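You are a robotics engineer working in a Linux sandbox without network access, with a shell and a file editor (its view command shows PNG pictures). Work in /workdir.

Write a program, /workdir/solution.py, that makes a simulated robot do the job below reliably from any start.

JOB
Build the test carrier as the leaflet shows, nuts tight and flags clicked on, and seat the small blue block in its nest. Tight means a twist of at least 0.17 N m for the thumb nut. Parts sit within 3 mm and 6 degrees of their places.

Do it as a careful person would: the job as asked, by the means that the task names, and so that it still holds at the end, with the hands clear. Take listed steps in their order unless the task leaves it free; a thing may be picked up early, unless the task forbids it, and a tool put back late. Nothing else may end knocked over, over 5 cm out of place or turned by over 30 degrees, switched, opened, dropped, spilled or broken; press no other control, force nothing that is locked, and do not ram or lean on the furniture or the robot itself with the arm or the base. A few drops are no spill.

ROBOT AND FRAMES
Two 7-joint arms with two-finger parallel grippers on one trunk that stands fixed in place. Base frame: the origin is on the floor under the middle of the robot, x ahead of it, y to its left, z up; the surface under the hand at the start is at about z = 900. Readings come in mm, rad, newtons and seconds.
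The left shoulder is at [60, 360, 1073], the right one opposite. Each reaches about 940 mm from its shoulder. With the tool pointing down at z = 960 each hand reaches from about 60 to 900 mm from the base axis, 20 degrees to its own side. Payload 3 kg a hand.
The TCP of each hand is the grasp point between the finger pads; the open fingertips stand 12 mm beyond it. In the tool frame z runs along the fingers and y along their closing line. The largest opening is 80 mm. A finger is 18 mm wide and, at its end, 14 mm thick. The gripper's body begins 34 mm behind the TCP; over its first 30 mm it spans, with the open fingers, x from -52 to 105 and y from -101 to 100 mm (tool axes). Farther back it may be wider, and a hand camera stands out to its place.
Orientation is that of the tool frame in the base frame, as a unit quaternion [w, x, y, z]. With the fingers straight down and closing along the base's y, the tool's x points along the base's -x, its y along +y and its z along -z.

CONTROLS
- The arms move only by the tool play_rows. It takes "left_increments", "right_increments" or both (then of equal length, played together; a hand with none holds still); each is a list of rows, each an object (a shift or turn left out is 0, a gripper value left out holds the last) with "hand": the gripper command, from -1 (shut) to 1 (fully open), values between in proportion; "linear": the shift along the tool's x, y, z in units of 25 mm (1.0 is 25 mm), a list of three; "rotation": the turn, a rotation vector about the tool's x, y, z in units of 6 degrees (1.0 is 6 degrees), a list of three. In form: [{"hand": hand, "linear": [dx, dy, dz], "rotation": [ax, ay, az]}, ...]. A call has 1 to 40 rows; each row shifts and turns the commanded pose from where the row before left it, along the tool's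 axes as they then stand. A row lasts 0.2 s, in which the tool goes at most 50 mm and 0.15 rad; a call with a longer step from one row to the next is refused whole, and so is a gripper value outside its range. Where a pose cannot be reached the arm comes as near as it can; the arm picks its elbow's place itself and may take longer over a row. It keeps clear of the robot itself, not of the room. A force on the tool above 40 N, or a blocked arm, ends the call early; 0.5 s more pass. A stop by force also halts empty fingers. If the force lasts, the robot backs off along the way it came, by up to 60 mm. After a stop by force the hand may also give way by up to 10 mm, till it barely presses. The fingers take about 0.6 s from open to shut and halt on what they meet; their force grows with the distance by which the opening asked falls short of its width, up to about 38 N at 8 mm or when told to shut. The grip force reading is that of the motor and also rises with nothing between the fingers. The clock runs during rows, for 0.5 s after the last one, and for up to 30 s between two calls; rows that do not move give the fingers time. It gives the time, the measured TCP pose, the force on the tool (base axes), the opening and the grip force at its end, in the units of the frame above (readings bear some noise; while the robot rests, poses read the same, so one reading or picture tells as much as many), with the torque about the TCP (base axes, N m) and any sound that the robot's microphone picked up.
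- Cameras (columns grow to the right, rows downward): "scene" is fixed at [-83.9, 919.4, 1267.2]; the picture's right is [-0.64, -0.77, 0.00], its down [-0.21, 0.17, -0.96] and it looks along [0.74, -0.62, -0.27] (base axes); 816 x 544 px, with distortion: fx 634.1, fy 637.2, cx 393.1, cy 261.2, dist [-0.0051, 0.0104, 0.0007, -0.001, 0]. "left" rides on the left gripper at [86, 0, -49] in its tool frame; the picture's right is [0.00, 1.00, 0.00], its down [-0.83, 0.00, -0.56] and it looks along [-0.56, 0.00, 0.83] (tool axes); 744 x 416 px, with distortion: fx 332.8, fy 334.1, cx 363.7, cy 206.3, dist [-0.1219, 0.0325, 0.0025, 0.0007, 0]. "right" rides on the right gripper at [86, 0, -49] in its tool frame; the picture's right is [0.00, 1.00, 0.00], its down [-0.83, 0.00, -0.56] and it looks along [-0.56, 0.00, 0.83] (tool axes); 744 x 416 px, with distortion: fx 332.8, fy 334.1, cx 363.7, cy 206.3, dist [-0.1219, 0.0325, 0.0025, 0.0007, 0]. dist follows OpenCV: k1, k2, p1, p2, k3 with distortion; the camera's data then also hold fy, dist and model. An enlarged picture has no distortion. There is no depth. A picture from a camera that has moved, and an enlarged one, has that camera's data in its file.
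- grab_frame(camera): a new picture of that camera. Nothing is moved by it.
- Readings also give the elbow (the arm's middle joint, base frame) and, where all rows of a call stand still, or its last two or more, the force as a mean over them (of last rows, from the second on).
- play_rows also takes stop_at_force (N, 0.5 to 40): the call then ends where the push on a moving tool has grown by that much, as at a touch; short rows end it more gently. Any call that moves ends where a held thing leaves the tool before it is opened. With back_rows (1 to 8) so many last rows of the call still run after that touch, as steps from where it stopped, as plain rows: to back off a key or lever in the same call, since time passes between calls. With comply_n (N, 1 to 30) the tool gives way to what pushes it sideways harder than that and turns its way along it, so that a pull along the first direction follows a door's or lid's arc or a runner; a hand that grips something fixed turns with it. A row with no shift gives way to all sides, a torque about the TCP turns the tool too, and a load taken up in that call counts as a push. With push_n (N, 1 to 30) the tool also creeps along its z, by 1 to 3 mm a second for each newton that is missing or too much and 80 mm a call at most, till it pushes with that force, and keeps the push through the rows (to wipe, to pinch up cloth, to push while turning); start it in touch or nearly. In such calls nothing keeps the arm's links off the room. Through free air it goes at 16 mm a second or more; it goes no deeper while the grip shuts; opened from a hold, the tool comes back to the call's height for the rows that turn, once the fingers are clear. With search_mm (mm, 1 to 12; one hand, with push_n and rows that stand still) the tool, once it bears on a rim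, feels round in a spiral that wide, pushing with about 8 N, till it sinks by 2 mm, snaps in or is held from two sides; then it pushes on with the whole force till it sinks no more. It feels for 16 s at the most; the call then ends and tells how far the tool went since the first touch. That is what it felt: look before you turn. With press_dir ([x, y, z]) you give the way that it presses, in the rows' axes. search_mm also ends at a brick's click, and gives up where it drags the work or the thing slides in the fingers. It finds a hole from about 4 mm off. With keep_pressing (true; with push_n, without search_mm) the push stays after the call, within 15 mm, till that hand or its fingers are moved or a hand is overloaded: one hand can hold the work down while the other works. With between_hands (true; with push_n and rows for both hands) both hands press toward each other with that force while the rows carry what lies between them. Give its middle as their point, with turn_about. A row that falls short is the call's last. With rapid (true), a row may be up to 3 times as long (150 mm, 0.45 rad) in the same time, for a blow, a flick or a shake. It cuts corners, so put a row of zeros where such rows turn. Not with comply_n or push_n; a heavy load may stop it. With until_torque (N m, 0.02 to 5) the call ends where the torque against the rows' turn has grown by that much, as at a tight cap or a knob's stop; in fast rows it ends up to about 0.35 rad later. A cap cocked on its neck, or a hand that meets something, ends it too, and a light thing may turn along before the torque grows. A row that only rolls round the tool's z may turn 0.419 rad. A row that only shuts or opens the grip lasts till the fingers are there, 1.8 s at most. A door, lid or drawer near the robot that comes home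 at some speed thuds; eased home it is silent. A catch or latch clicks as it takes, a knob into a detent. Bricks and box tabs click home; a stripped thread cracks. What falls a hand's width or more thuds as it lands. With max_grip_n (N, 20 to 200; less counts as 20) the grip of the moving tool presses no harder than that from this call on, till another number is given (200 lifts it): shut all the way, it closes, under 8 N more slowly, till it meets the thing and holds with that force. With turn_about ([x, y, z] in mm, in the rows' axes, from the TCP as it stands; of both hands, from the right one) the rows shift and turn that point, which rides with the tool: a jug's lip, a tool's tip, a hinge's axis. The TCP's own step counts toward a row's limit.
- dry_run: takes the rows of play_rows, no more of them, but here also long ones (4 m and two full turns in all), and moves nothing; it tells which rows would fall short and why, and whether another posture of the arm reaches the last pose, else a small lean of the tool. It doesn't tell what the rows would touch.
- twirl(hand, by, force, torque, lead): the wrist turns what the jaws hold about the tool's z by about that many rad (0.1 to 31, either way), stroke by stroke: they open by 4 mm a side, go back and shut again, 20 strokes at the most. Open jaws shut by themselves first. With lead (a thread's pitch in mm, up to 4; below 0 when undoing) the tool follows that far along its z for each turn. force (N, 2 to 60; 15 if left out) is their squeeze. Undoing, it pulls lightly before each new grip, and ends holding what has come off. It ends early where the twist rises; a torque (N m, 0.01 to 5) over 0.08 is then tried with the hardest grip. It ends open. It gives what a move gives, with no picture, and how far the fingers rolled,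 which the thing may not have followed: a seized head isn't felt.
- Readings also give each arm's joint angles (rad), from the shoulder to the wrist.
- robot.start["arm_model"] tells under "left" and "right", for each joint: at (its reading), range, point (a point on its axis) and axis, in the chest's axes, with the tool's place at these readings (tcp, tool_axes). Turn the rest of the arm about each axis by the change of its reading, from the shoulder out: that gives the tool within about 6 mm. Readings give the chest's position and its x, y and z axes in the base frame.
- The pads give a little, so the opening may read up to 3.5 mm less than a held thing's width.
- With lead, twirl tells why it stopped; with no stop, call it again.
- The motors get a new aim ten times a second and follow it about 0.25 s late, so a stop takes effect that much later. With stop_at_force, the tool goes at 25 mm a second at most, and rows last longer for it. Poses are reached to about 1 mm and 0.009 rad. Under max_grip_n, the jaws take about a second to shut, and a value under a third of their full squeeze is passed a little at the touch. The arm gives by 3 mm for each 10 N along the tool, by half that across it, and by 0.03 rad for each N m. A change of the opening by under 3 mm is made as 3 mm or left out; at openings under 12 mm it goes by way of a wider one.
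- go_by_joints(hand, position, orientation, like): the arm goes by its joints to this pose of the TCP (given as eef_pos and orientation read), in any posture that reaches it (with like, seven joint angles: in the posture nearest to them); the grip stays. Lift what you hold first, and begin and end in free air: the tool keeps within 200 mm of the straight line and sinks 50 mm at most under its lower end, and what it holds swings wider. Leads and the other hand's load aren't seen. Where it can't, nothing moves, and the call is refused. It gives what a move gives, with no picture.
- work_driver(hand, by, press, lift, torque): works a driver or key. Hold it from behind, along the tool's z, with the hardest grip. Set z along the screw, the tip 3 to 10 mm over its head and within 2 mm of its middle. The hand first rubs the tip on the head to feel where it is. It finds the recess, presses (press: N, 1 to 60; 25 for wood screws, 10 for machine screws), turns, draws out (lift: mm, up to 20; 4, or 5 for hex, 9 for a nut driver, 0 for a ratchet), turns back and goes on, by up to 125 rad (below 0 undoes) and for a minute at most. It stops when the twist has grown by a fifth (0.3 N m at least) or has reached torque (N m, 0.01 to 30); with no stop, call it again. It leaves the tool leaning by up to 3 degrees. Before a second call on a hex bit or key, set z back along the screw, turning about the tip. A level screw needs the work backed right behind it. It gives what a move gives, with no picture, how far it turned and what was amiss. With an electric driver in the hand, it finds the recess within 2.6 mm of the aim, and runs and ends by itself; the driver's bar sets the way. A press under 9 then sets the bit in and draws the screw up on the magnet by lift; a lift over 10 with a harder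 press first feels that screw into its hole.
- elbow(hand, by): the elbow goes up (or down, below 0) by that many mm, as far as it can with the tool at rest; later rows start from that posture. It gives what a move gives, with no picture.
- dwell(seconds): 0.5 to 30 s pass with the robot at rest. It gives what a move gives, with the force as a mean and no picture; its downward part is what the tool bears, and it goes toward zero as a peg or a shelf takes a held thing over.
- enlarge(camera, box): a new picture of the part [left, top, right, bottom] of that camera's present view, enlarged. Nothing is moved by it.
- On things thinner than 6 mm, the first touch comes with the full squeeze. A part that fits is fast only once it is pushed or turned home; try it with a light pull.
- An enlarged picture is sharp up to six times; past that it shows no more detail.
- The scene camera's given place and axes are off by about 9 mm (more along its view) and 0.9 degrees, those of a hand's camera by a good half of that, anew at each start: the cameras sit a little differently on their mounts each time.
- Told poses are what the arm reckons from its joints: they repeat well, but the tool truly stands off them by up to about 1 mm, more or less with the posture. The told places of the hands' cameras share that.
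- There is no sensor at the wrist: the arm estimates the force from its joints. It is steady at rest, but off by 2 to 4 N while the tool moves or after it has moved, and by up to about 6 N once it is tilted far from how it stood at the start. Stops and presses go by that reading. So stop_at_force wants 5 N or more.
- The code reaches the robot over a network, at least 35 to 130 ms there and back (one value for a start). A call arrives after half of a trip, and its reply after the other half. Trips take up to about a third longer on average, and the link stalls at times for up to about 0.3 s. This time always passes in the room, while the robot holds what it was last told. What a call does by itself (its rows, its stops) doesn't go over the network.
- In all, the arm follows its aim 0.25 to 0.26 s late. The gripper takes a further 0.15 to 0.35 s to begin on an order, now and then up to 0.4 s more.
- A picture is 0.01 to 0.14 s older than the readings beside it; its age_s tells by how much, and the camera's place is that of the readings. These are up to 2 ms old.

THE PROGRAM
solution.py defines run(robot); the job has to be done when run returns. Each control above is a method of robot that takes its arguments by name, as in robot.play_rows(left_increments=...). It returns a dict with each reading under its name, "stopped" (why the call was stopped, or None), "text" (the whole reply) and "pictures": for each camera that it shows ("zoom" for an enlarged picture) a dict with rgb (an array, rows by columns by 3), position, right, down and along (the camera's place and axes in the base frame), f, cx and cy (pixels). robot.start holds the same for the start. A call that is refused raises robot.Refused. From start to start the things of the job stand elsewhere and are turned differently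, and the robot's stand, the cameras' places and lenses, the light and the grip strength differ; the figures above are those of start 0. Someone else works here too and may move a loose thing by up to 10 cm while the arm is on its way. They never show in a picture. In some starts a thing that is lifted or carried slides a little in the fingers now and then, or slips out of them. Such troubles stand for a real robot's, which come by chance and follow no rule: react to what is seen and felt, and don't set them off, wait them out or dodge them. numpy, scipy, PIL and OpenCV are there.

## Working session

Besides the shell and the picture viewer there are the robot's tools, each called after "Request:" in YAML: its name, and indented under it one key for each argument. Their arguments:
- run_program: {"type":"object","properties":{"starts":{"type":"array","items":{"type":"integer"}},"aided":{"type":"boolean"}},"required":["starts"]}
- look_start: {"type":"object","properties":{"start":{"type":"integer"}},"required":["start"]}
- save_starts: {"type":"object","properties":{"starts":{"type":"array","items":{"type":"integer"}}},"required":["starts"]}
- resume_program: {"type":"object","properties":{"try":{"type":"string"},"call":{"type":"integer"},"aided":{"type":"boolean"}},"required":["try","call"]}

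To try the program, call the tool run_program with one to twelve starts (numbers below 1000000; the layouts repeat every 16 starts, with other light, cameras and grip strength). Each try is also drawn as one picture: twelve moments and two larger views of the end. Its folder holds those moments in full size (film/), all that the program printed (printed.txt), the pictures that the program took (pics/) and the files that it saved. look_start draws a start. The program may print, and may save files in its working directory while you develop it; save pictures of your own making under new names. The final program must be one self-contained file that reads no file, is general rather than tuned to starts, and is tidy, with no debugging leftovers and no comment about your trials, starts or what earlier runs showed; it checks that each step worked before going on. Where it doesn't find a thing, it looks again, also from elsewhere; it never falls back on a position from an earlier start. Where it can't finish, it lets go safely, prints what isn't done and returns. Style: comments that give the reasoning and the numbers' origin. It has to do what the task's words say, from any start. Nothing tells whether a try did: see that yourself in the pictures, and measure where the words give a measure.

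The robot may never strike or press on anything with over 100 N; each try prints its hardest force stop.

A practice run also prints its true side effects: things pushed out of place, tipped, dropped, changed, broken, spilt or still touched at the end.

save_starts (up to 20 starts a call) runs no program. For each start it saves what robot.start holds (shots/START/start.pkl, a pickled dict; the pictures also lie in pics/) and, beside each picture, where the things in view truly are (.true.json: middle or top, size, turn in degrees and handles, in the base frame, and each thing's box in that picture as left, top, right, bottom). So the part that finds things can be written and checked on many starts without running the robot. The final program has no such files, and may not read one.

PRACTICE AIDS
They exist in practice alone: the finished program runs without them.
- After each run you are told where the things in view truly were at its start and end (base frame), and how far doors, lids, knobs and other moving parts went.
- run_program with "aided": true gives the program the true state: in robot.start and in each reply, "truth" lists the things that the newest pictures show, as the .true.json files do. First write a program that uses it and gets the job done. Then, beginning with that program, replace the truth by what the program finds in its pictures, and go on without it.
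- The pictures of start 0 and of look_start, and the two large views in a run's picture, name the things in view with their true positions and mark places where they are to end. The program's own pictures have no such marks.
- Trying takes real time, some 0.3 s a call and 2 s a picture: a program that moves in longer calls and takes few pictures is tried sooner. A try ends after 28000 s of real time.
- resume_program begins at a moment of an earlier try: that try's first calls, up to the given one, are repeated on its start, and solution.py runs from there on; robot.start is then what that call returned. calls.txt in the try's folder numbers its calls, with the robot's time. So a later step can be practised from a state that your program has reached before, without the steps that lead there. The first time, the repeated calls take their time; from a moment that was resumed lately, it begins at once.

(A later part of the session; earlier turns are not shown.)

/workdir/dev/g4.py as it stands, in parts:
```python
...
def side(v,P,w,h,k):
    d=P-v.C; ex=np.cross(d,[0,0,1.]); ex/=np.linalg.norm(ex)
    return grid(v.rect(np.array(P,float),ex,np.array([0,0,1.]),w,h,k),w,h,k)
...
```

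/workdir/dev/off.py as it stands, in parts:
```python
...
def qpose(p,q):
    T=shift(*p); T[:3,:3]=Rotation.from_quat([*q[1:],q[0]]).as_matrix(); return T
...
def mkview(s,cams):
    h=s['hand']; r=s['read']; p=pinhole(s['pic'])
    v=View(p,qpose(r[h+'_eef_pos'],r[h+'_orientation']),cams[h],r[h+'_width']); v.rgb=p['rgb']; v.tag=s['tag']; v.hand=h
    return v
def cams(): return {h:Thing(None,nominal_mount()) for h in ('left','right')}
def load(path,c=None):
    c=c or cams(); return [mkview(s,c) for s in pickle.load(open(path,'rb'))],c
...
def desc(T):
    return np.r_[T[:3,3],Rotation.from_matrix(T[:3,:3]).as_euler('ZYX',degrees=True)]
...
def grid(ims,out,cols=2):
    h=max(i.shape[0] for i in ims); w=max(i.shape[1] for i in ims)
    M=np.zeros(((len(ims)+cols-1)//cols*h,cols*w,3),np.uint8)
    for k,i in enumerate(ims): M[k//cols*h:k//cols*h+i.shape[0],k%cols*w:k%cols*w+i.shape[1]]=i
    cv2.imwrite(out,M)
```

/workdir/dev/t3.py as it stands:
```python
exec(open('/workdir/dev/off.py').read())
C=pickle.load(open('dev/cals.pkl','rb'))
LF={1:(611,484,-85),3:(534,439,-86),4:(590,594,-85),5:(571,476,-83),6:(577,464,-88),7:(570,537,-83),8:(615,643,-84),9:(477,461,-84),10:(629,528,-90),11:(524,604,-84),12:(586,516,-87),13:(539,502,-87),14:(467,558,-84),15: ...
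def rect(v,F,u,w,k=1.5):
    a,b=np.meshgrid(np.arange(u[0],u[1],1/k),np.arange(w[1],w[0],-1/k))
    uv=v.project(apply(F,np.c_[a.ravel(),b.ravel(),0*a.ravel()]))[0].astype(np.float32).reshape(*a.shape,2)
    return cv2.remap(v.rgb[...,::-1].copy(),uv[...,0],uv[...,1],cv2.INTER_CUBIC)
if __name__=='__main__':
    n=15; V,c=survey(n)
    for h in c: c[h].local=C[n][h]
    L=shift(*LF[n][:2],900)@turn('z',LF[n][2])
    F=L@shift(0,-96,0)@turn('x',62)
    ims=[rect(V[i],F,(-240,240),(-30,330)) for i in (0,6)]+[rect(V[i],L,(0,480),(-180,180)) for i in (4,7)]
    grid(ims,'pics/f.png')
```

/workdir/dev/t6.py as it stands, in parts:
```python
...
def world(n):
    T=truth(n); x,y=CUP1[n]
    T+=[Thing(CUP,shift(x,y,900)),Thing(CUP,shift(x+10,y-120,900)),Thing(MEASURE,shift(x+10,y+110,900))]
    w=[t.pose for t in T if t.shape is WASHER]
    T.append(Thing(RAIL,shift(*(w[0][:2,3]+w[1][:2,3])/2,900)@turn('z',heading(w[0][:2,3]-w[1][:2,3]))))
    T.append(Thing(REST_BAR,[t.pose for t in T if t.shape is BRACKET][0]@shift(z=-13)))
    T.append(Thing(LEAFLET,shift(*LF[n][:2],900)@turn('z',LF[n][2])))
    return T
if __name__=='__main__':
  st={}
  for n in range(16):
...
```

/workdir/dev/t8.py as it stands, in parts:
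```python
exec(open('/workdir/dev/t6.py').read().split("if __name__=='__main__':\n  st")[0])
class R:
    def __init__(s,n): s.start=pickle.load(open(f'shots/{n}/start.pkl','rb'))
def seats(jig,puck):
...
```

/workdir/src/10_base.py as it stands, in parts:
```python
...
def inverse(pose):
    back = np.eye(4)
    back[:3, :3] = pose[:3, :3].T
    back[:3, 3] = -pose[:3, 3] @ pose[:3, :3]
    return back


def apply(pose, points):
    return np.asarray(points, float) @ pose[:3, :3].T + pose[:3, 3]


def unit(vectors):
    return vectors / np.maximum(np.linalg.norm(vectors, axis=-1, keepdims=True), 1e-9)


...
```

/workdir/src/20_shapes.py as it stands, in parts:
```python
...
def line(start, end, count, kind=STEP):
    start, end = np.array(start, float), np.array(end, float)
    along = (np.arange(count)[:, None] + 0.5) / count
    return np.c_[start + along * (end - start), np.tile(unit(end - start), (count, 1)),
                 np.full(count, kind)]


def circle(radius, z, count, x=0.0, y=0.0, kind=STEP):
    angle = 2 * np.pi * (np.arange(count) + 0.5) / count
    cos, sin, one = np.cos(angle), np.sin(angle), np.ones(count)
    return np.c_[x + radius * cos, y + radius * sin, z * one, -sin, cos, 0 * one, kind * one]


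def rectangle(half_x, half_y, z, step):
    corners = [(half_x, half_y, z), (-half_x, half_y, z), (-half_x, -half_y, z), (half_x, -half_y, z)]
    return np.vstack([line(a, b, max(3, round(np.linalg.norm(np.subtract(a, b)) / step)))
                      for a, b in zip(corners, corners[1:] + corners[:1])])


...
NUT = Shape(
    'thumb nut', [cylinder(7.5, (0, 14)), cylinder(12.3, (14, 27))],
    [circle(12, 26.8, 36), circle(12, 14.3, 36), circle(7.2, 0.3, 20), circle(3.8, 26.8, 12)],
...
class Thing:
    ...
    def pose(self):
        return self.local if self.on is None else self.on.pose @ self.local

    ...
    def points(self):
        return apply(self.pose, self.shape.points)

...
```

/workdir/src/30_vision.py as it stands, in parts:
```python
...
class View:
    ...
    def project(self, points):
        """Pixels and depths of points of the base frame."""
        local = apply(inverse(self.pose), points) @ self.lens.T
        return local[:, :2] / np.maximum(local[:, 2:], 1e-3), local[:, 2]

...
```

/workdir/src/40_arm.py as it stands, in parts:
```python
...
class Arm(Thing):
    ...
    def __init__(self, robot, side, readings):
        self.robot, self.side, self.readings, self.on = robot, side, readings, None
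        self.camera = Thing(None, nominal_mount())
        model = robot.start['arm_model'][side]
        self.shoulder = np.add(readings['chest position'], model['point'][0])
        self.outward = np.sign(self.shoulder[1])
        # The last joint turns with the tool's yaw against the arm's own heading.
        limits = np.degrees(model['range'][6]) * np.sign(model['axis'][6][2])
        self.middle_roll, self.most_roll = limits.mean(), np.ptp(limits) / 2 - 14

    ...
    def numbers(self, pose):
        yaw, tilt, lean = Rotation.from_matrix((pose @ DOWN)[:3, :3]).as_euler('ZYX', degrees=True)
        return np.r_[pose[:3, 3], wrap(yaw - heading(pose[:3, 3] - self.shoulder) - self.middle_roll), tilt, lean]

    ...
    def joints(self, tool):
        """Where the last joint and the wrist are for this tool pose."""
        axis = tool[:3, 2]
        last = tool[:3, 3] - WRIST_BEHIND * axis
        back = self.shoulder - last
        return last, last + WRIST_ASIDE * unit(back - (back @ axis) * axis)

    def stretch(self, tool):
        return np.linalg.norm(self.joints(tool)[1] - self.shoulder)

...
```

View /workdir/start0/pics/000_scene.png

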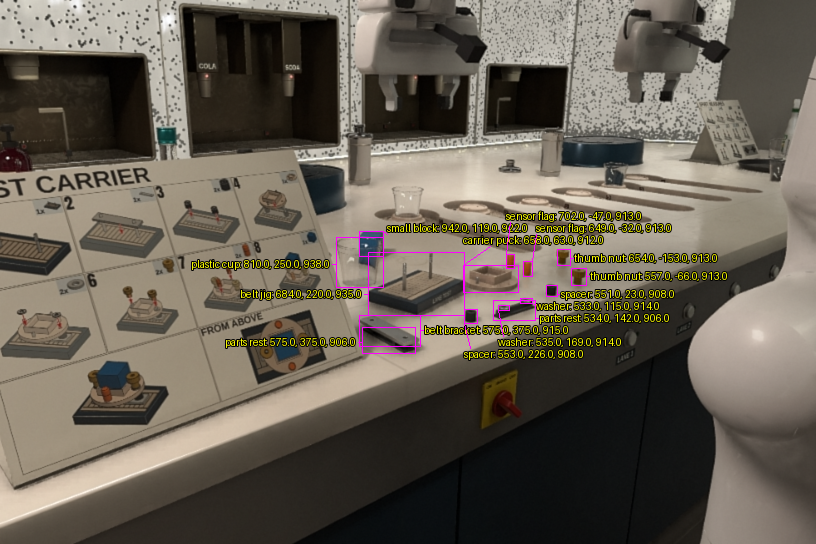

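```bash
cd /workdir; cat > dev/t9.py <<'E'
exec(open('/workdir/dev/t6.py').read().split("if __name__=='__main__':\n  st")[0])
M=np.full((4*420,4*450,3),255,np.uint8)
for n in range(16):
    T=world(n); im=np.full((420,450,3),255,np.uint8)
    def px(p): return np.c_[(800-p[:,1])*450/1250, (1150-p[:,0])*450/1250].astype(int)
    for t in T:
        col={'leaflet':(200,200,200),'cup':(255,200,150),'block':(255,0,0),'flag':(0,128,255),'thumb nut':(0,180,180),'jig':(90,120,160),'puck':(150,190,150),'bracket':(128,0,128),'washer':(0,0,255)}.get(t.shape.name,(0,0,0))
        if t.shape in (RAIL,REST_BAR): continue
        for u in px(t.points()):
            if 0<=u[0]<450 and 0<=u[1]<420: im[u[1],u[0]]=col
    st=pickle.load(open(f'shots/{n}/start.pkl','rb'))
    for h in ('left','right'):
        sh=np.add(st['chest position'],st['arm_model'][h]['point'][0]); u=px(sh[None])[0]; cv2.circle(im,tuple(map(int,u)),4,(0,0,0),-1); cv2.circle(im,tuple(map(int,u)),int(800*450/1250),(0,200,0),1)
    cv2.putText(im,str(n),(5,20),0,0.7,(0,0,0),2); cv2.rectangle(im,(0,0),(449,419),(0,0,0),1)
    M[n//4*420:n//4*420+420,n%4*450:n%4*450+450]=im
    print(n,[ (t.shape.name,desc(t.pose)[[0,1,3]].round().tolist()) for t in T if t.shape in (JIG,BLOCK,BRACKET)])
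cv2.imwrite('pics/layouts.png',M)
st=pickle.load(open('shots/0/start.pkl','rb')); print(st['arm_model']['left'])
E
python dev/t9.py
```

```text
0 [('jig', [684.0, 220.0, -76.0]), ('bracket', [575.0, 375.0, -2.0]), ('block', [942.0, 119.0, -138.0])]
1 [('jig', [638.0, 48.0, 90.0]), ('bracket', [599.0, 179.0, 2.0]), ('block', [892.0, 7.0, -83.0])]
2 [('jig', [534.0, 51.0, -101.0]), ('bracket', [519.0, 207.0, -5.0]), ('block', [757.0, -160.0, -89.0])]
3 [('jig', [530.0, 10.0, -90.0]), ('bracket', [519.0, 139.0, 2.0]), ('block', [673.0, -216.0, 24.0])]
4 [('jig', [604.0, 191.0, -88.0]), ('bracket', [603.0, 311.0, 13.0]), ('block', [580.0, -12.0, 111.0])]
5 [('jig', [571.0, 53.0, -96.0]), ('bracket', [630.0, 209.0, 2.0]), ('block', [749.0, -37.0, 94.0])]
6 [('jig', [594.0, 76.0, -105.0]), ('bracket', [568.0, 214.0, 0.0]), ('block', [808.0, -48.0, -18.0])]
7 [('jig', [611.0, 164.0, 170.0]), ('bracket', [605.0, 261.0, -6.0]), ('block', [660.0, 57.0, -111.0])]
8 [('jig', [618.0, 201.0, -84.0]), ('bracket', [684.0, 345.0, -28.0]), ('block', [727.0, 186.0, -4.0])]
9 [('jig', [475.0, 48.0, 87.0]), ('bracket', [526.0, 176.0, -9.0]), ('block', [744.0, -105.0, -88.0])]
10 [('jig', [672.0, 73.0, 86.0]), ('bracket', [560.0, 248.0, -27.0]), ('block', [769.0, 38.0, -11.0])]
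11 [('jig', [531.0, 176.0, -91.0]), ('bracket', [579.0, 306.0, -30.0]), ('block', [485.0, 4.0, -96.0])]
12 [('jig', [576.0, 80.0, -93.0]), ('bracket', [545.0, 222.0, -29.0]), ('block', [573.0, -164.0, -74.0])]
13 [('jig', [551.0, 84.0, 12.0]), ('bracket', [492.0, 197.0, -14.0]), ('block', [802.0, 50.0, 18.0])]
14 [('jig', [474.0, 139.0, -100.0]), ('bracket', [416.0, 275.0, -10.0]), ('block', [592.0, 107.0, 100.0])]
15 [('jig', [623.0, 32.0, -100.0]), ('bracket', [561.0, 160.0, -14.0]), ('block', [769.0, -61.0, 68.0])]
{'at': [0.06842, -0.08186, 0.02758, 1.74777, 0.00244, 1.4755, 0.09547], 'range': [[-2.86234, 2.86234], [-1.72788, 1.72788], [-2.86234, 2.86234], [0.10472, 3.03687], [-2.86234, 2.86234], [-0.57596, 3.12414], [-3.64774, 2.07694]], 'point': [[60.0, 360.0, 0.0], [60.0, 360.0, 0.0], [34.2, 361.8, 314.9], [116.1, 353.9, 321.7], [504.4, 316.5, 367.4], [504.4, 316.5, 367.4], [592.0, 308.1, 260.4]], 'axis': [[0.0, 0.0, -1.0], [0.0683, 0.9977, 0.0], [0.0816, -0.0056, -0.9967], [0.0956, 0.9954, 0.0022], [-0.9909, 0.095, 0.0949], [0.0954, 0.9954, -0.0003], [-0.0002, 0.0003, 1.0]], 'slides': [False, False, False, False, False, False, False], 'tcp': [592.0, 308.0, 160.4], 'tool_axes': [[-1.0, 0.0001, -0.0002], [0.0001, 1.0, -0.0003], [0.0002, -0.0003, -1.0]]}
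```

View /workdir/pics/layouts.png

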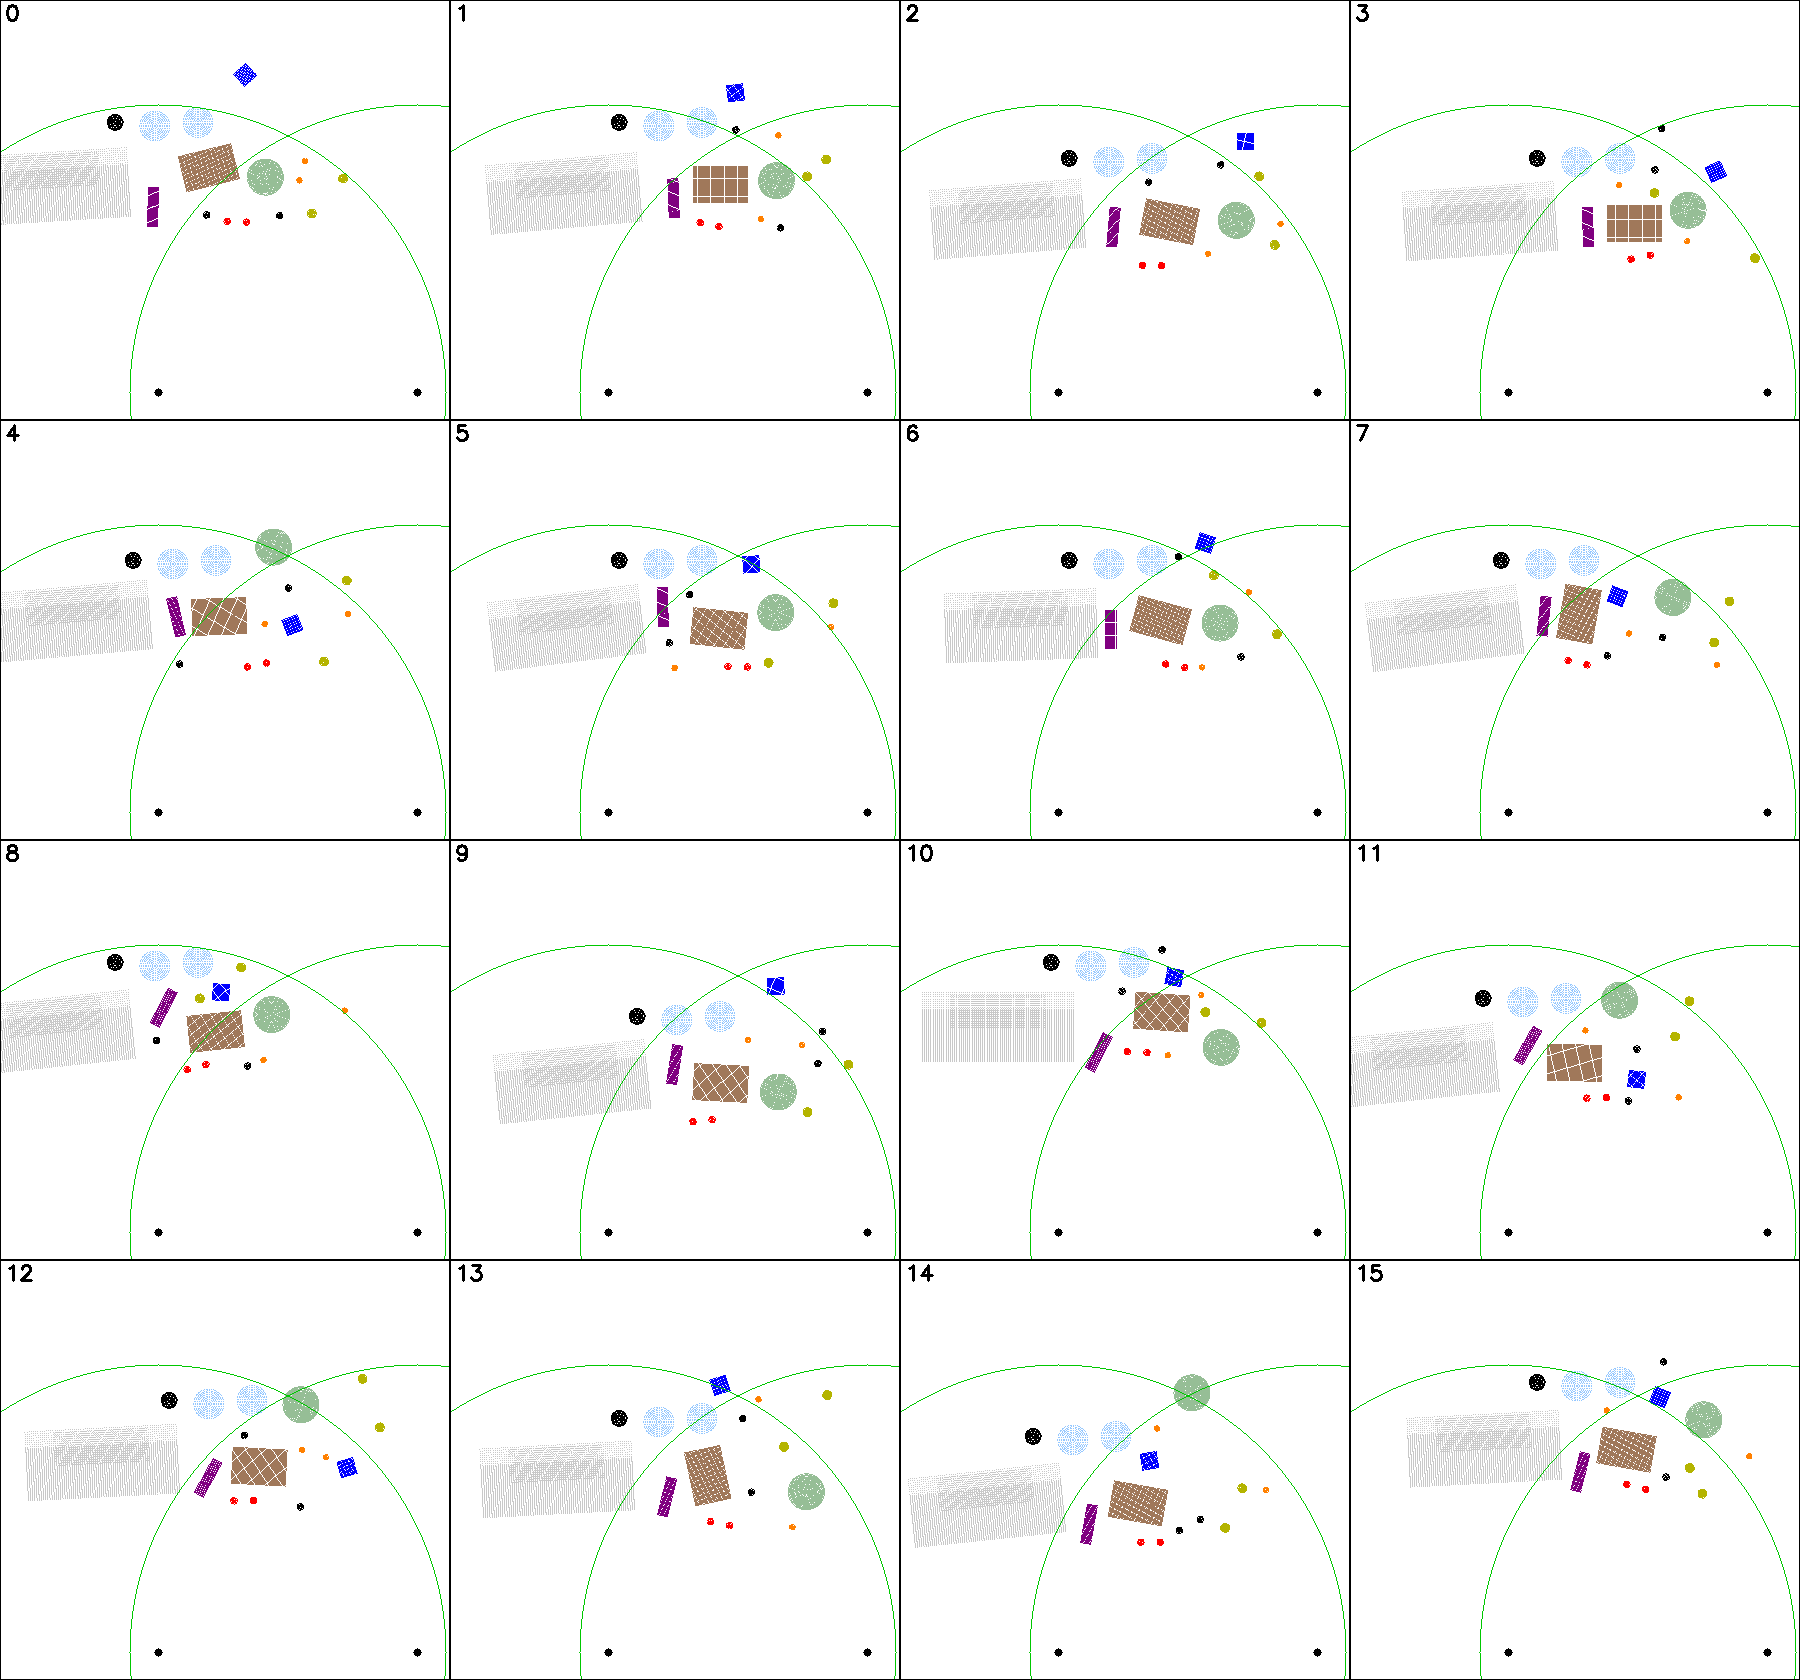

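```bash
cd /workdir; cat > dev/t10.py <<'E'
exec(open('/workdir/dev/off.py').read())
S=pickle.load(open('runs/004_start0/shots.pkl','rb'))
for i,s in enumerate(S):
    if i>=36: print(i,s['tag'],s['hand'],s['pic']['rgb'].shape,{k:np.round(s['read'][k],2).tolist() for k in ('left_eef_pos','left_orientation','right_eef_pos','right_orientation')})
grid([S[i]['pic']['rgb'][...,::-1] for i in (38,39)],'pics/hand.png')
E
python dev/t10.py; cat dev/t3.py | head -20
```

```text
36 fingers18 left (417, 744, 3) {'left_eef_pos': [559.1, -0.2, 1059.5], 'left_orientation': [0.0, 0.0, 1.0, 0.0], 'right_eef_pos': [450.0, -300.2, 1240.1], 'right_orientation': [0.0, 0.0, 1.0, 0.0]}
37 fingers0 left (417, 744, 3) {'left_eef_pos': [559.2, -0.2, 1059.5], 'left_orientation': [0.0, 0.0, 1.0, 0.0], 'right_eef_pos': [450.0, -300.2, 1240.1], 'right_orientation': [0.0, 0.0, 1.0, -0.0]}
38 hand right (416, 744, 3) {'left_eef_pos': [560.2, 100.0, 1099.7], 'left_orientation': [-0.0, 0.0, 1.0, 0.0], 'right_eef_pos': [559.7, -250.4, 1099.9], 'right_orientation': [0.3, -0.64, 0.64, 0.3]}
39 hand right (416, 744, 3) {'left_eef_pos': [560.4, 100.3, 1099.7], 'left_orientation': [0.0, 0.71, 0.71, -0.0], 'right_eef_pos': [559.7, -250.4, 1099.9], 'right_orientation': [0.3, -0.64, 0.64, 0.3]}
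exec(open('/workdir/dev/off.py').read())
C=pickle.load(open('dev/cals.pkl','rb'))
LF={1:(611,484,-85),3:(534,439,-86),4:(590,594,-85),5:(571,476,-83),6:(577,464,-88),7:(570,537,-83),8:(615,643,-84),9:(477,461,-84),10:(629,528,-90),11:(524,604,-84),12:(586,516,-87),13:(539,502,-87),14:(467,558,-84),15:(624,427,-87)}
def rect(v,F,u,w,k=1.5):
    a,b=np.meshgrid(np.arange(u[0],u[1],1/k),np.arange(w[1],w[0],-1/k))
    uv=v.project(apply(F,np.c_[a.ravel(),b.ravel(),0*a.ravel()]))[0].astype(np.float32).reshape(*a.shape,2)
    return cv2.remap(v.rgb[...,::-1].copy(),uv[...,0],uv[...,1],cv2.INTER_CUBIC)
if __name__=='__main__':
    n=15; V,c=survey(n)
    for h in c: c[h].local=C[n][h]
    L=shift(*LF[n][:2],900)@turn('z',LF[n][2])
    F=L@shift(0,-96,0)@turn('x',62)
    ims=[rect(V[i],F,(-240,240),(-30,330)) for i in (0,6)]+[rect(V[i],L,(0,480),(-180,180)) for i in (4,7)]
    grid(ims,'pics/f.png')
```

View /workdir/pics/hand.png

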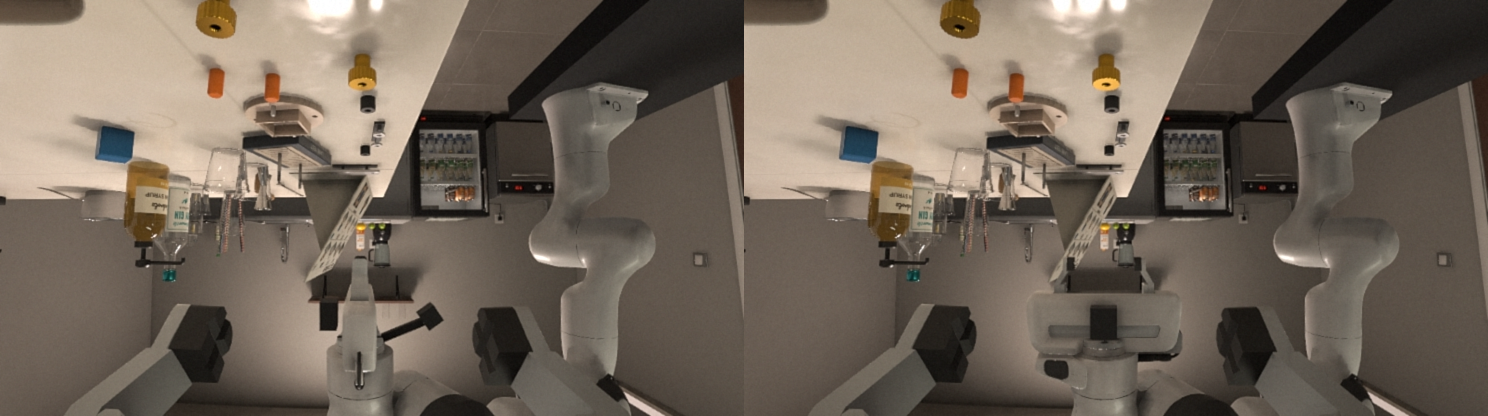

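```bash
cd /workdir; cat > dev/t10.py <<'E'
exec(open('/workdir/dev/off.py').read())
C=pickle.load(open('dev/cals.pkl','rb'))
S=pickle.load(open('runs/004_start0/shots.pkl','rb'))
c=cams(); c['right'].local=C[0]['right']
ims=[]
for i in (38,39):
    v=mkview(S[i],c); r=S[i]['read']; T=qpose(r['left_eef_pos'],r['left_orientation'])
    # rectified view on the plane through the tool axis, facing the camera
    ax=0 if i==38 else 1
    k=3; a,b=np.meshgrid(np.arange(-140,140,1/k),np.arange(-230,30,1/k))
    P=np.zeros((a.size,3)); P[:,ax]=a.ravel(); P[:,2]=b.ravel()
    uv=v.project(apply(T,P))[0].astype(np.float32).reshape(*a.shape,2)
    im=cv2.remap((255*(v.rgb[...,::-1]/255.)**0.7).astype(np.uint8),uv[...,0],uv[...,1],cv2.INTER_CUBIC)
    for u in range(-140,140,20):
        cv2.line(im,((u+140)*k,0),((u+140)*k,12),(0,255,0)); cv2.putText(im,str(u),((u+140)*k-12,26),0,0.4,(0,255,0))
        for w in range(-220,30,20): cv2.circle(im,((u+140)*k,(w+230)*k),1,(0,255,0),-1)
    for w in range(-220,30,20): cv2.putText(im,str(w),(0,(w+230)*k+4),0,0.4,(0,255,0))
    ims.append(im); print(apply(inverse(T),v.pose[:3,3]))
grid(ims,'pics/hand.png')
E
python dev/t10.py
```

```text
[   3.81 -448.08   31.  ]
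[-448.08   -6.28   34.68]
```

View /workdir/pics/hand.png

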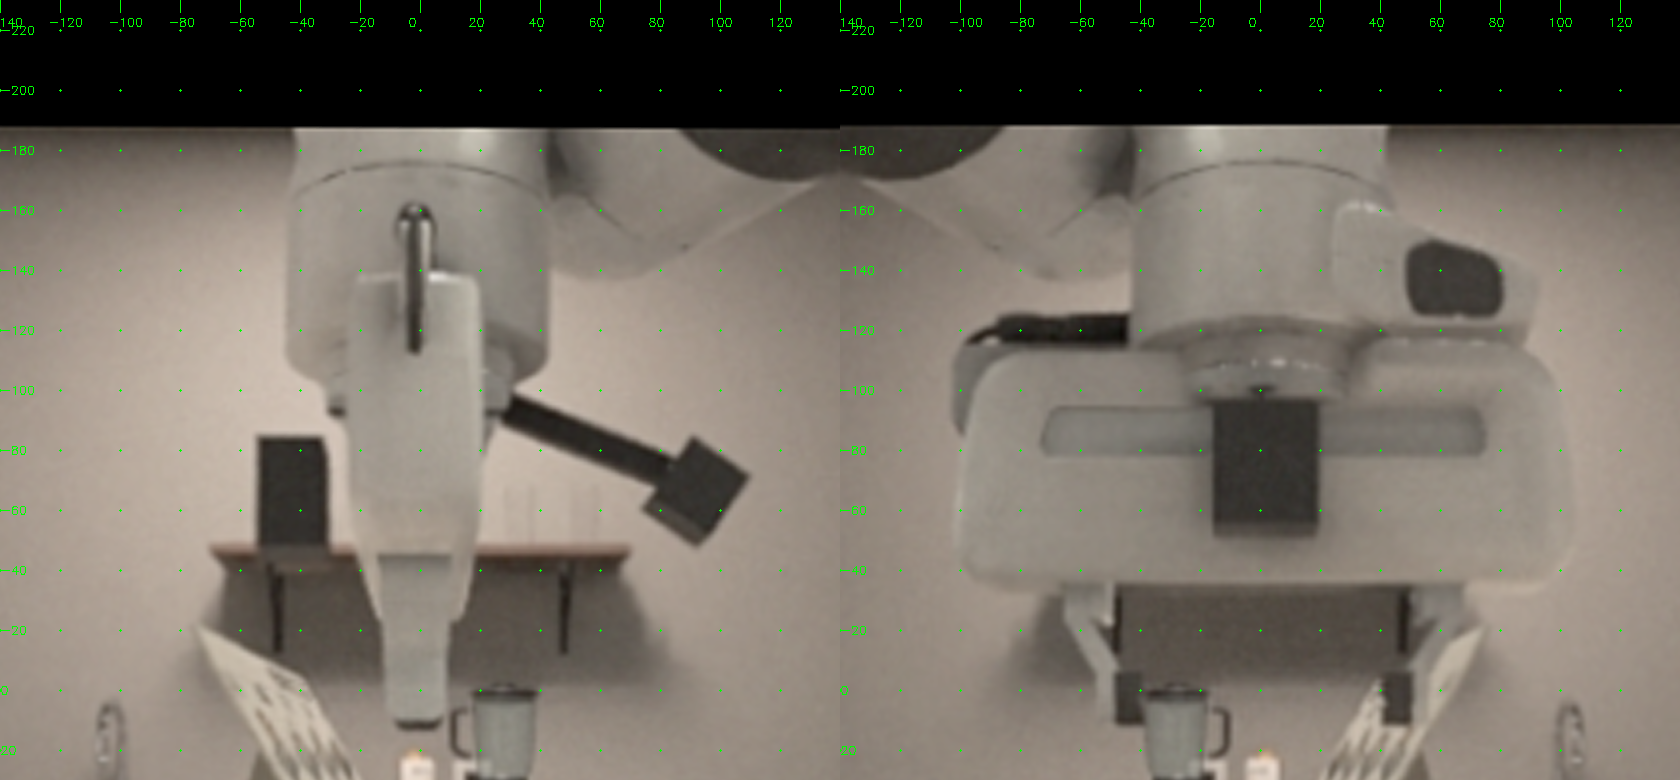

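```bash
cd /workdir; ls runs | head -40; ls runs/004_start0 runs/004_start0/film runs/012_start15/film
```

```text
002_start0
003_start0
004_start0
005_start0
006_start0
007_start0
008_start0
010_start0
010_start13
010_start15
010_start8
011_start1
011_start2
011_start3
011_start4
012_start0
012_start10
012_start11
012_start12
012_start13
012_start14
012_start15
012_start5
012_start6
012_start7
012_start8
012_start9
runs/004_start0:
calls.txt
film
film.png
pics
printed.txt
shots.pkl
solution.py

runs/004_start0/film:
00_0s.png
01_10s.png
02_23s.png
03_28s.png
04_39s.png
05_51s.png
06_62s.png
07_74s.png
08_86s.png
09_92s.png
10_105s.png
11_111s.png

runs/012_start15/film:
00_0s.png
01_0s.png
02_0s.png
03_5s.png
04_5s.png
05_5s.png
06_5s.png
07_5s.png
08_5s.png
09_10s.png
10_10s.png
11_10s.png
```

View /workdir/runs/004_start0/film.png

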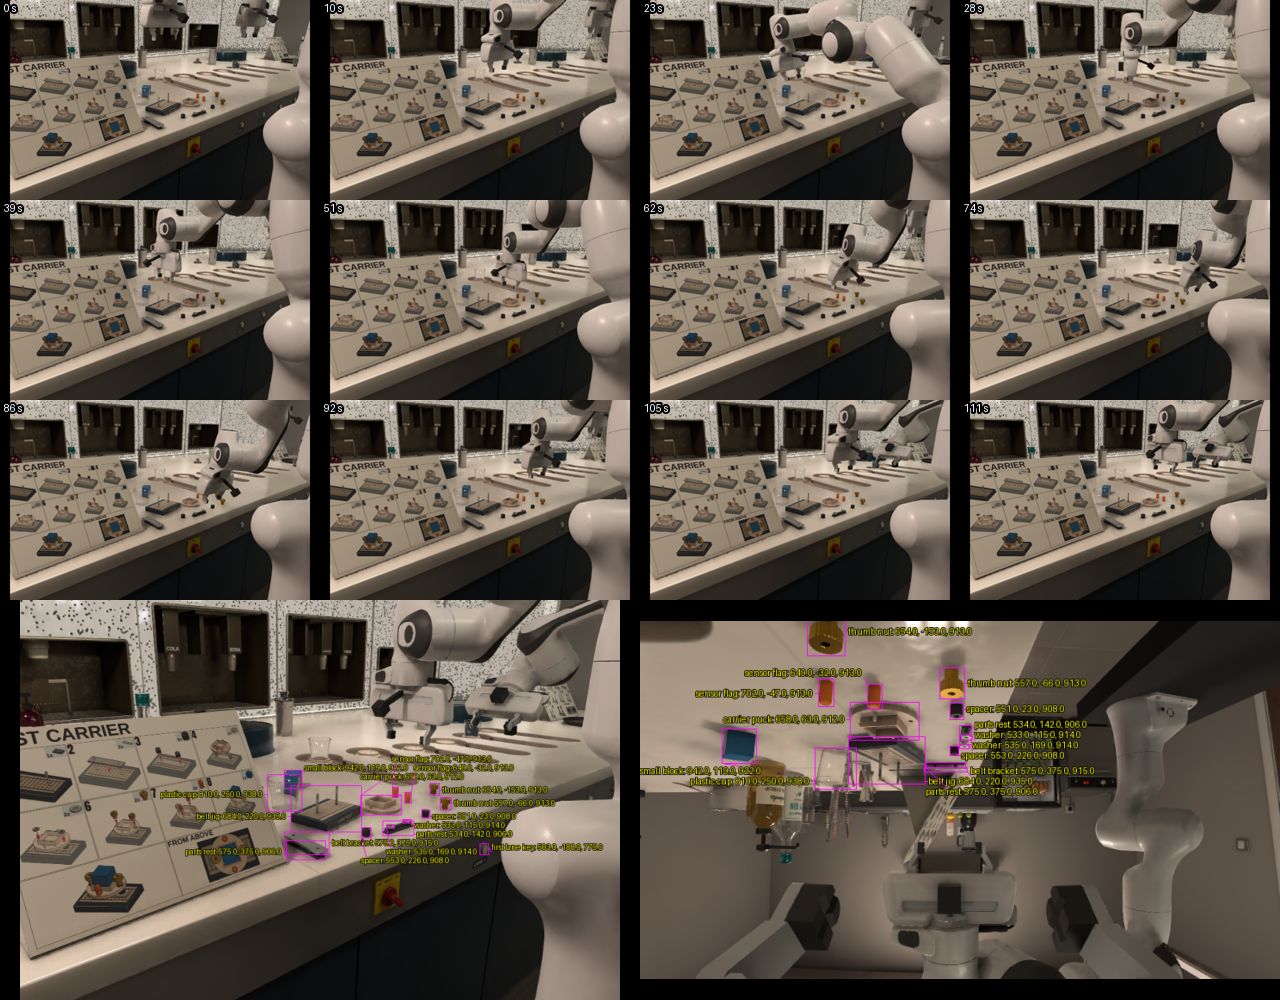

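```bash
cd /workdir; cat > dev/t10.py <<'E'
exec(open('/workdir/dev/off.py').read())
class R:
    def __init__(s,n): s.start=pickle.load(open(f'shots/{n}/start.pkl','rb'))
r=R(0); last=None
for f in ('004_start0','005_start0','010_start15','012_start15'):
  for s in pickle.load(open(f'runs/{f}/shots.pkl','rb')):
    rd=dict(r.start); rd.update(s['read']); a=Arm(r,s['hand'],rd); T=a.pose
    if last is not None and np.linalg.norm(last-T[:3,3])<60: continue
    last=T[:3,3]
    w=a.joints(T)[1]; ah=unit(w-a.shoulder); up=unit((0,0,1)-ah[2]*ah); le=np.cross(up,ah); e=np.array(rd[a.side+'_elbow'])-a.shoulder
    print(f[:3],a.side[0],a.numbers(T).round(),'stretch %.0f swivel(left+) %.0f aside %.0f'%(a.stretch(T),np.degrees(np.arctan2(e@le,e@up)),np.hypot(e@le,e@up)),np.round(rd[a.side+'_joint angles'],2))
E
python dev/t10.py
```

```text
004 l [ 746.  235. 1046.   69.   20.   -0.] stretch 704 swivel(left+) 3 aside 73 [0.09 0.81 0.09 0.88 0.07 1.77 0.41]
004 l [ 668.  201. 1039.  110.    0.   -0.] stretch 567 swivel(left+) 0 aside 220 [0.26 0.27 0.   1.8  0.   1.08 1.13]
004 l [ 639.   58. 1034.  -93.    5.    0.] stretch 575 swivel(left+) 8 aside 215 [ 0.15  0.34  0.39  1.76 -0.22  1.01 -2.28]
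004 l [ 722.   70. 1004.   75.   20.   -0.] stretch 718 swivel(left+) -3 aside 24 [0.35 1.03 0.02 0.6  0.15 1.82 0.49]
004 l [ 610.   58. 1010.   80.  -15.    0.] stretch 512 swivel(left+) -0 aside 250 [ 0.6   0.21 -0.08  2.03 -0.22  0.71  0.78]
004 l [507.  23. 975.  82. -10.   0.] stretch 455 swivel(left+) 1 aside 276 [ 0.65  0.1   0.02  2.24 -0.18  0.67  0.8 ]
004 l [ 602.  -66. 1029.   83.   -0.   -0.] stretch 621 swivel(left+) 0 aside 180 [ 0.66  0.47  0.    1.53 -0.    1.14  0.66]
004 l [513. -66. 980.  89. -10.   0.] stretch 520 swivel(left+) 1 aside 247 [ 0.78  0.26 -0.    2.   -0.17  0.76  0.9 ]
004 l [ 693.  -32. 1029.   77.   -0.   -0.] stretch 676 swivel(left+) -1 aside 123 [ 0.56  0.69 -0.01  1.17  0.01  1.28  0.56]
004 l [604. -32. 980.  80. -10.   0.] stretch 564 swivel(left+) -0 aside 221 [ 0.67  0.39 -0.04  1.81 -0.12  0.8   0.71]
004 l [ 577.  115. 1030.   71.   -0.   -0.] stretch 511 swivel(left+) -0 aside 251 [ 0.51  0.11 -0.07  2.04  0.01  0.99  0.44]
004 l [489. 115. 981.  75. -10.   0.] stretch 390 swivel(left+) 0 aside 298 [ 0.55 -0.09 -0.01  2.48 -0.16  0.62  0.66]
004 l [ 600.  375. 1045.   43.   -0.   -0.] stretch 486 swivel(left+) -0 aside 263 [ 0.29  0.   -0.32  2.13  0.    1.   -0.03]
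004 l [ 559.   -0. 1060.   81.   -0.    0.] stretch 561 swivel(left+) -1 aside 224 [ 0.69  0.21 -0.07  1.82  0.02  1.1   0.61]
004 r [ 560. -250. 1100.   33.  -50.    0.] stretch 443 swivel(left+) -11 aside 285 [ 1.1  -0.22 -1.09  2.24  0.76  1.13 -1.94]
005 l [ 575.  375. 1040.   41.    0.   -0.] stretch 461 swivel(left+) 0 aside 273 [ 0.01 -0.06 -0.04  2.22  0.    0.98 -0.06]
005 l [684. 220. 986. -18.  -0.   0.] stretch 563 swivel(left+) 3 aside 222 [ 0.11  0.35  0.12  1.82 -0.05  0.97 -1.07]
005 l [ 553.  226. 1040.   60.   -0.    0.] stretch 456 swivel(left+) -0 aside 275 [ 0.17 -0.08  0.1   2.24  0.    0.97  0.26]
005 l [674. 259. 994.  69.  -0.   0.] stretch 549 swivel(left+) 1 aside 231 [ 0.13  0.3   0.04  1.88 -0.02  0.96  0.42]
005 l [ 550.   23. 1041.   79.   -0.    0.] stretch 536 swivel(left+) 3 aside 238 [ 0.37  0.17  0.24  1.93 -0.05  1.04  0.63]
005 l [694. 181. 994.  75.  -0.  -0.] stretch 584 swivel(left+) 2 aside 208 [ 0.2   0.4   0.09  1.72 -0.04  1.02  0.55]
005 l [ 674.   65. 1040.   77.   -0.   -0.] stretch 618 swivel(left+) 4 aside 183 [ 0.32  0.44  0.15  1.54 -0.07  1.16  0.6 ]
005 l [ 689.  205. 1000.  -17.   -0.    0.] stretch 574 swivel(left+) 6 aside 215 [ 0.    0.37  0.27  1.76 -0.11  1.01 -1.02]
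005 l [ 535.  168. 1040.  -24.    0.    0.] stretch 459 swivel(left+) -2 aside 274 [ 0.04 -0.08  0.34  2.24  0.03  0.98 -1.23]
005 l [674. 259. 986. -22.  -0.   0.] stretch 547 swivel(left+) 4 aside 232 [-0.04  0.31  0.22  1.89 -0.09  0.95 -1.1 ]
005 l [ 532.  116. 1040.  -18.   -0.   -0.] stretch 476 swivel(left+) -0 aside 267 [ 0.1  -0.02  0.38  2.17  0.01  0.99 -1.12]
005 l [694. 181. 986. -15.   0.   0.] stretch 583 swivel(left+) 7 aside 209 [ 0.05  0.42  0.26  1.72 -0.13  1.01 -0.97]
005 l [ 557.  -66. 1040.   86.    0.    0.] stretch 593 swivel(left+) 6 aside 203 [ 0.5   0.36  0.25  1.68 -0.09  1.12  0.77]
005 l [ 674.  259. 1003.  -22.    0.   -0.] stretch 552 swivel(left+) 3 aside 229 [-0.    0.29  0.18  1.86 -0.06  0.99 -1.13]
010 l [ 470.  290. 1240.   55.   12.    0.] stretch 537 swivel(left+) -1 aside 237 [ 0.1  -0.3   0.04  1.93  0.04  1.72  0.14]
010 r [ 470. -130. 1240.  -75.   12.   -0.] stretch 570 swivel(left+) 3 aside 218 [ 0.22 -0.16  0.22  1.78  0.12  1.7   0.45]
010 l [ 470.  110. 1240.   76.   12.    0.] stretch 577 swivel(left+) -3 aside 213 [ 0.23 -0.13  0.25  1.75  0.13  1.7   0.48]
010 r [ 470. -300. 1240.  -53.   12.   -0.] stretch 536 swivel(left+) 1 aside 238 [ 0.1  -0.31  0.03  1.93  0.03  1.72  0.13]
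010 l [ 619.  110. 1220.   69.    5.   -0.] stretch 650 swivel(left+) 4 aside 153 [ 0.22  0.25  0.23  1.35 -0.02  1.63  0.44]
010 r [ 620. -300. 1220.  -51.    5.   -0.] stretch 611 swivel(left+) -0 aside 189 [0.08 0.07 0.02 1.58 0.   1.57 0.1 ]
010 l [ 620.  261. 1220.   55.    5.   -0.] stretch 616 swivel(left+) 1 aside 185 [0.06 0.09 0.12 1.56 0.01 1.58 0.18]
010 r [ 620. -130. 1220.  -67.    5.   -0.] stretch 645 swivel(left+) -2 aside 158 [0.25 0.22 0.15 1.39 0.   1.62 0.4 ]
010 l [ 620.  261. 1220.   55.    5.   -0.] stretch 616 swivel(left+) 1 aside 185 [0.06 0.09 0.12 1.56 0.01 1.58 0.18]
010 r [ 620. -130. 1220.  -67.    5.   -0.] stretch 645 swivel(left+) -2 aside 158 [0.25 0.22 0.15 1.39 0.   1.62 0.4 ]
012 l [ 450.  270. 1240.   58.   12.    0.] stretch 526 swivel(left+) -2 aside 243 [ 0.13 -0.35  0.06  1.98  0.06  1.73  0.18]
012 r [ 450.  -90. 1240.  -80.   12.    0.] stretch 571 swivel(left+) 3 aside 217 [ 0.26 -0.16  0.27  1.78  0.14  1.69  0.52]
012 l [ 450.  111. 1240.   78.   12.    0.] stretch 564 swivel(left+) -4 aside 221 [ 0.23 -0.18  0.26  1.81  0.14  1.7   0.48]
012 r [ 450. -250. 1240.  -61.   12.    0.] stretch 528 swivel(left+) 2 aside 242 [ 0.15 -0.34  0.08  1.96  0.07  1.72  0.22]
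012 l [ 620.  111. 1220.   69.    6.    0.] stretch 655 swivel(left+) 4 aside 148 [ 0.21  0.26  0.23  1.33 -0.02  1.66  0.44]
012 r [ 620. -250. 1220.  -56.    6.    0.] stretch 621 swivel(left+) -0 aside 180 [0.12 0.11 0.07 1.53 0.01 1.61 0.19]
012 l [ 620.  270. 1220.   54.    6.    0.] stretch 619 swivel(left+) 1 aside 182 [0.04 0.1  0.12 1.54 0.   1.61 0.16]
012 r [ 620.  -91. 1220.  -70.    6.    0.] stretch 661 swivel(left+) -3 aside 141 [ 0.29  0.3   0.18  1.28 -0.    1.67  0.46]
012 l [ 620.  270. 1220.   54.    6.    0.] stretch 619 swivel(left+) 1 aside 182 [0.04 0.1  0.12 1.54 0.   1.61 0.16]
012 r [ 620.  -91. 1220.  -70.    6.    0.] stretch 661 swivel(left+) -3 aside 141 [ 0.29  0.3   0.18  1.28 -0.    1.67  0.46]
```

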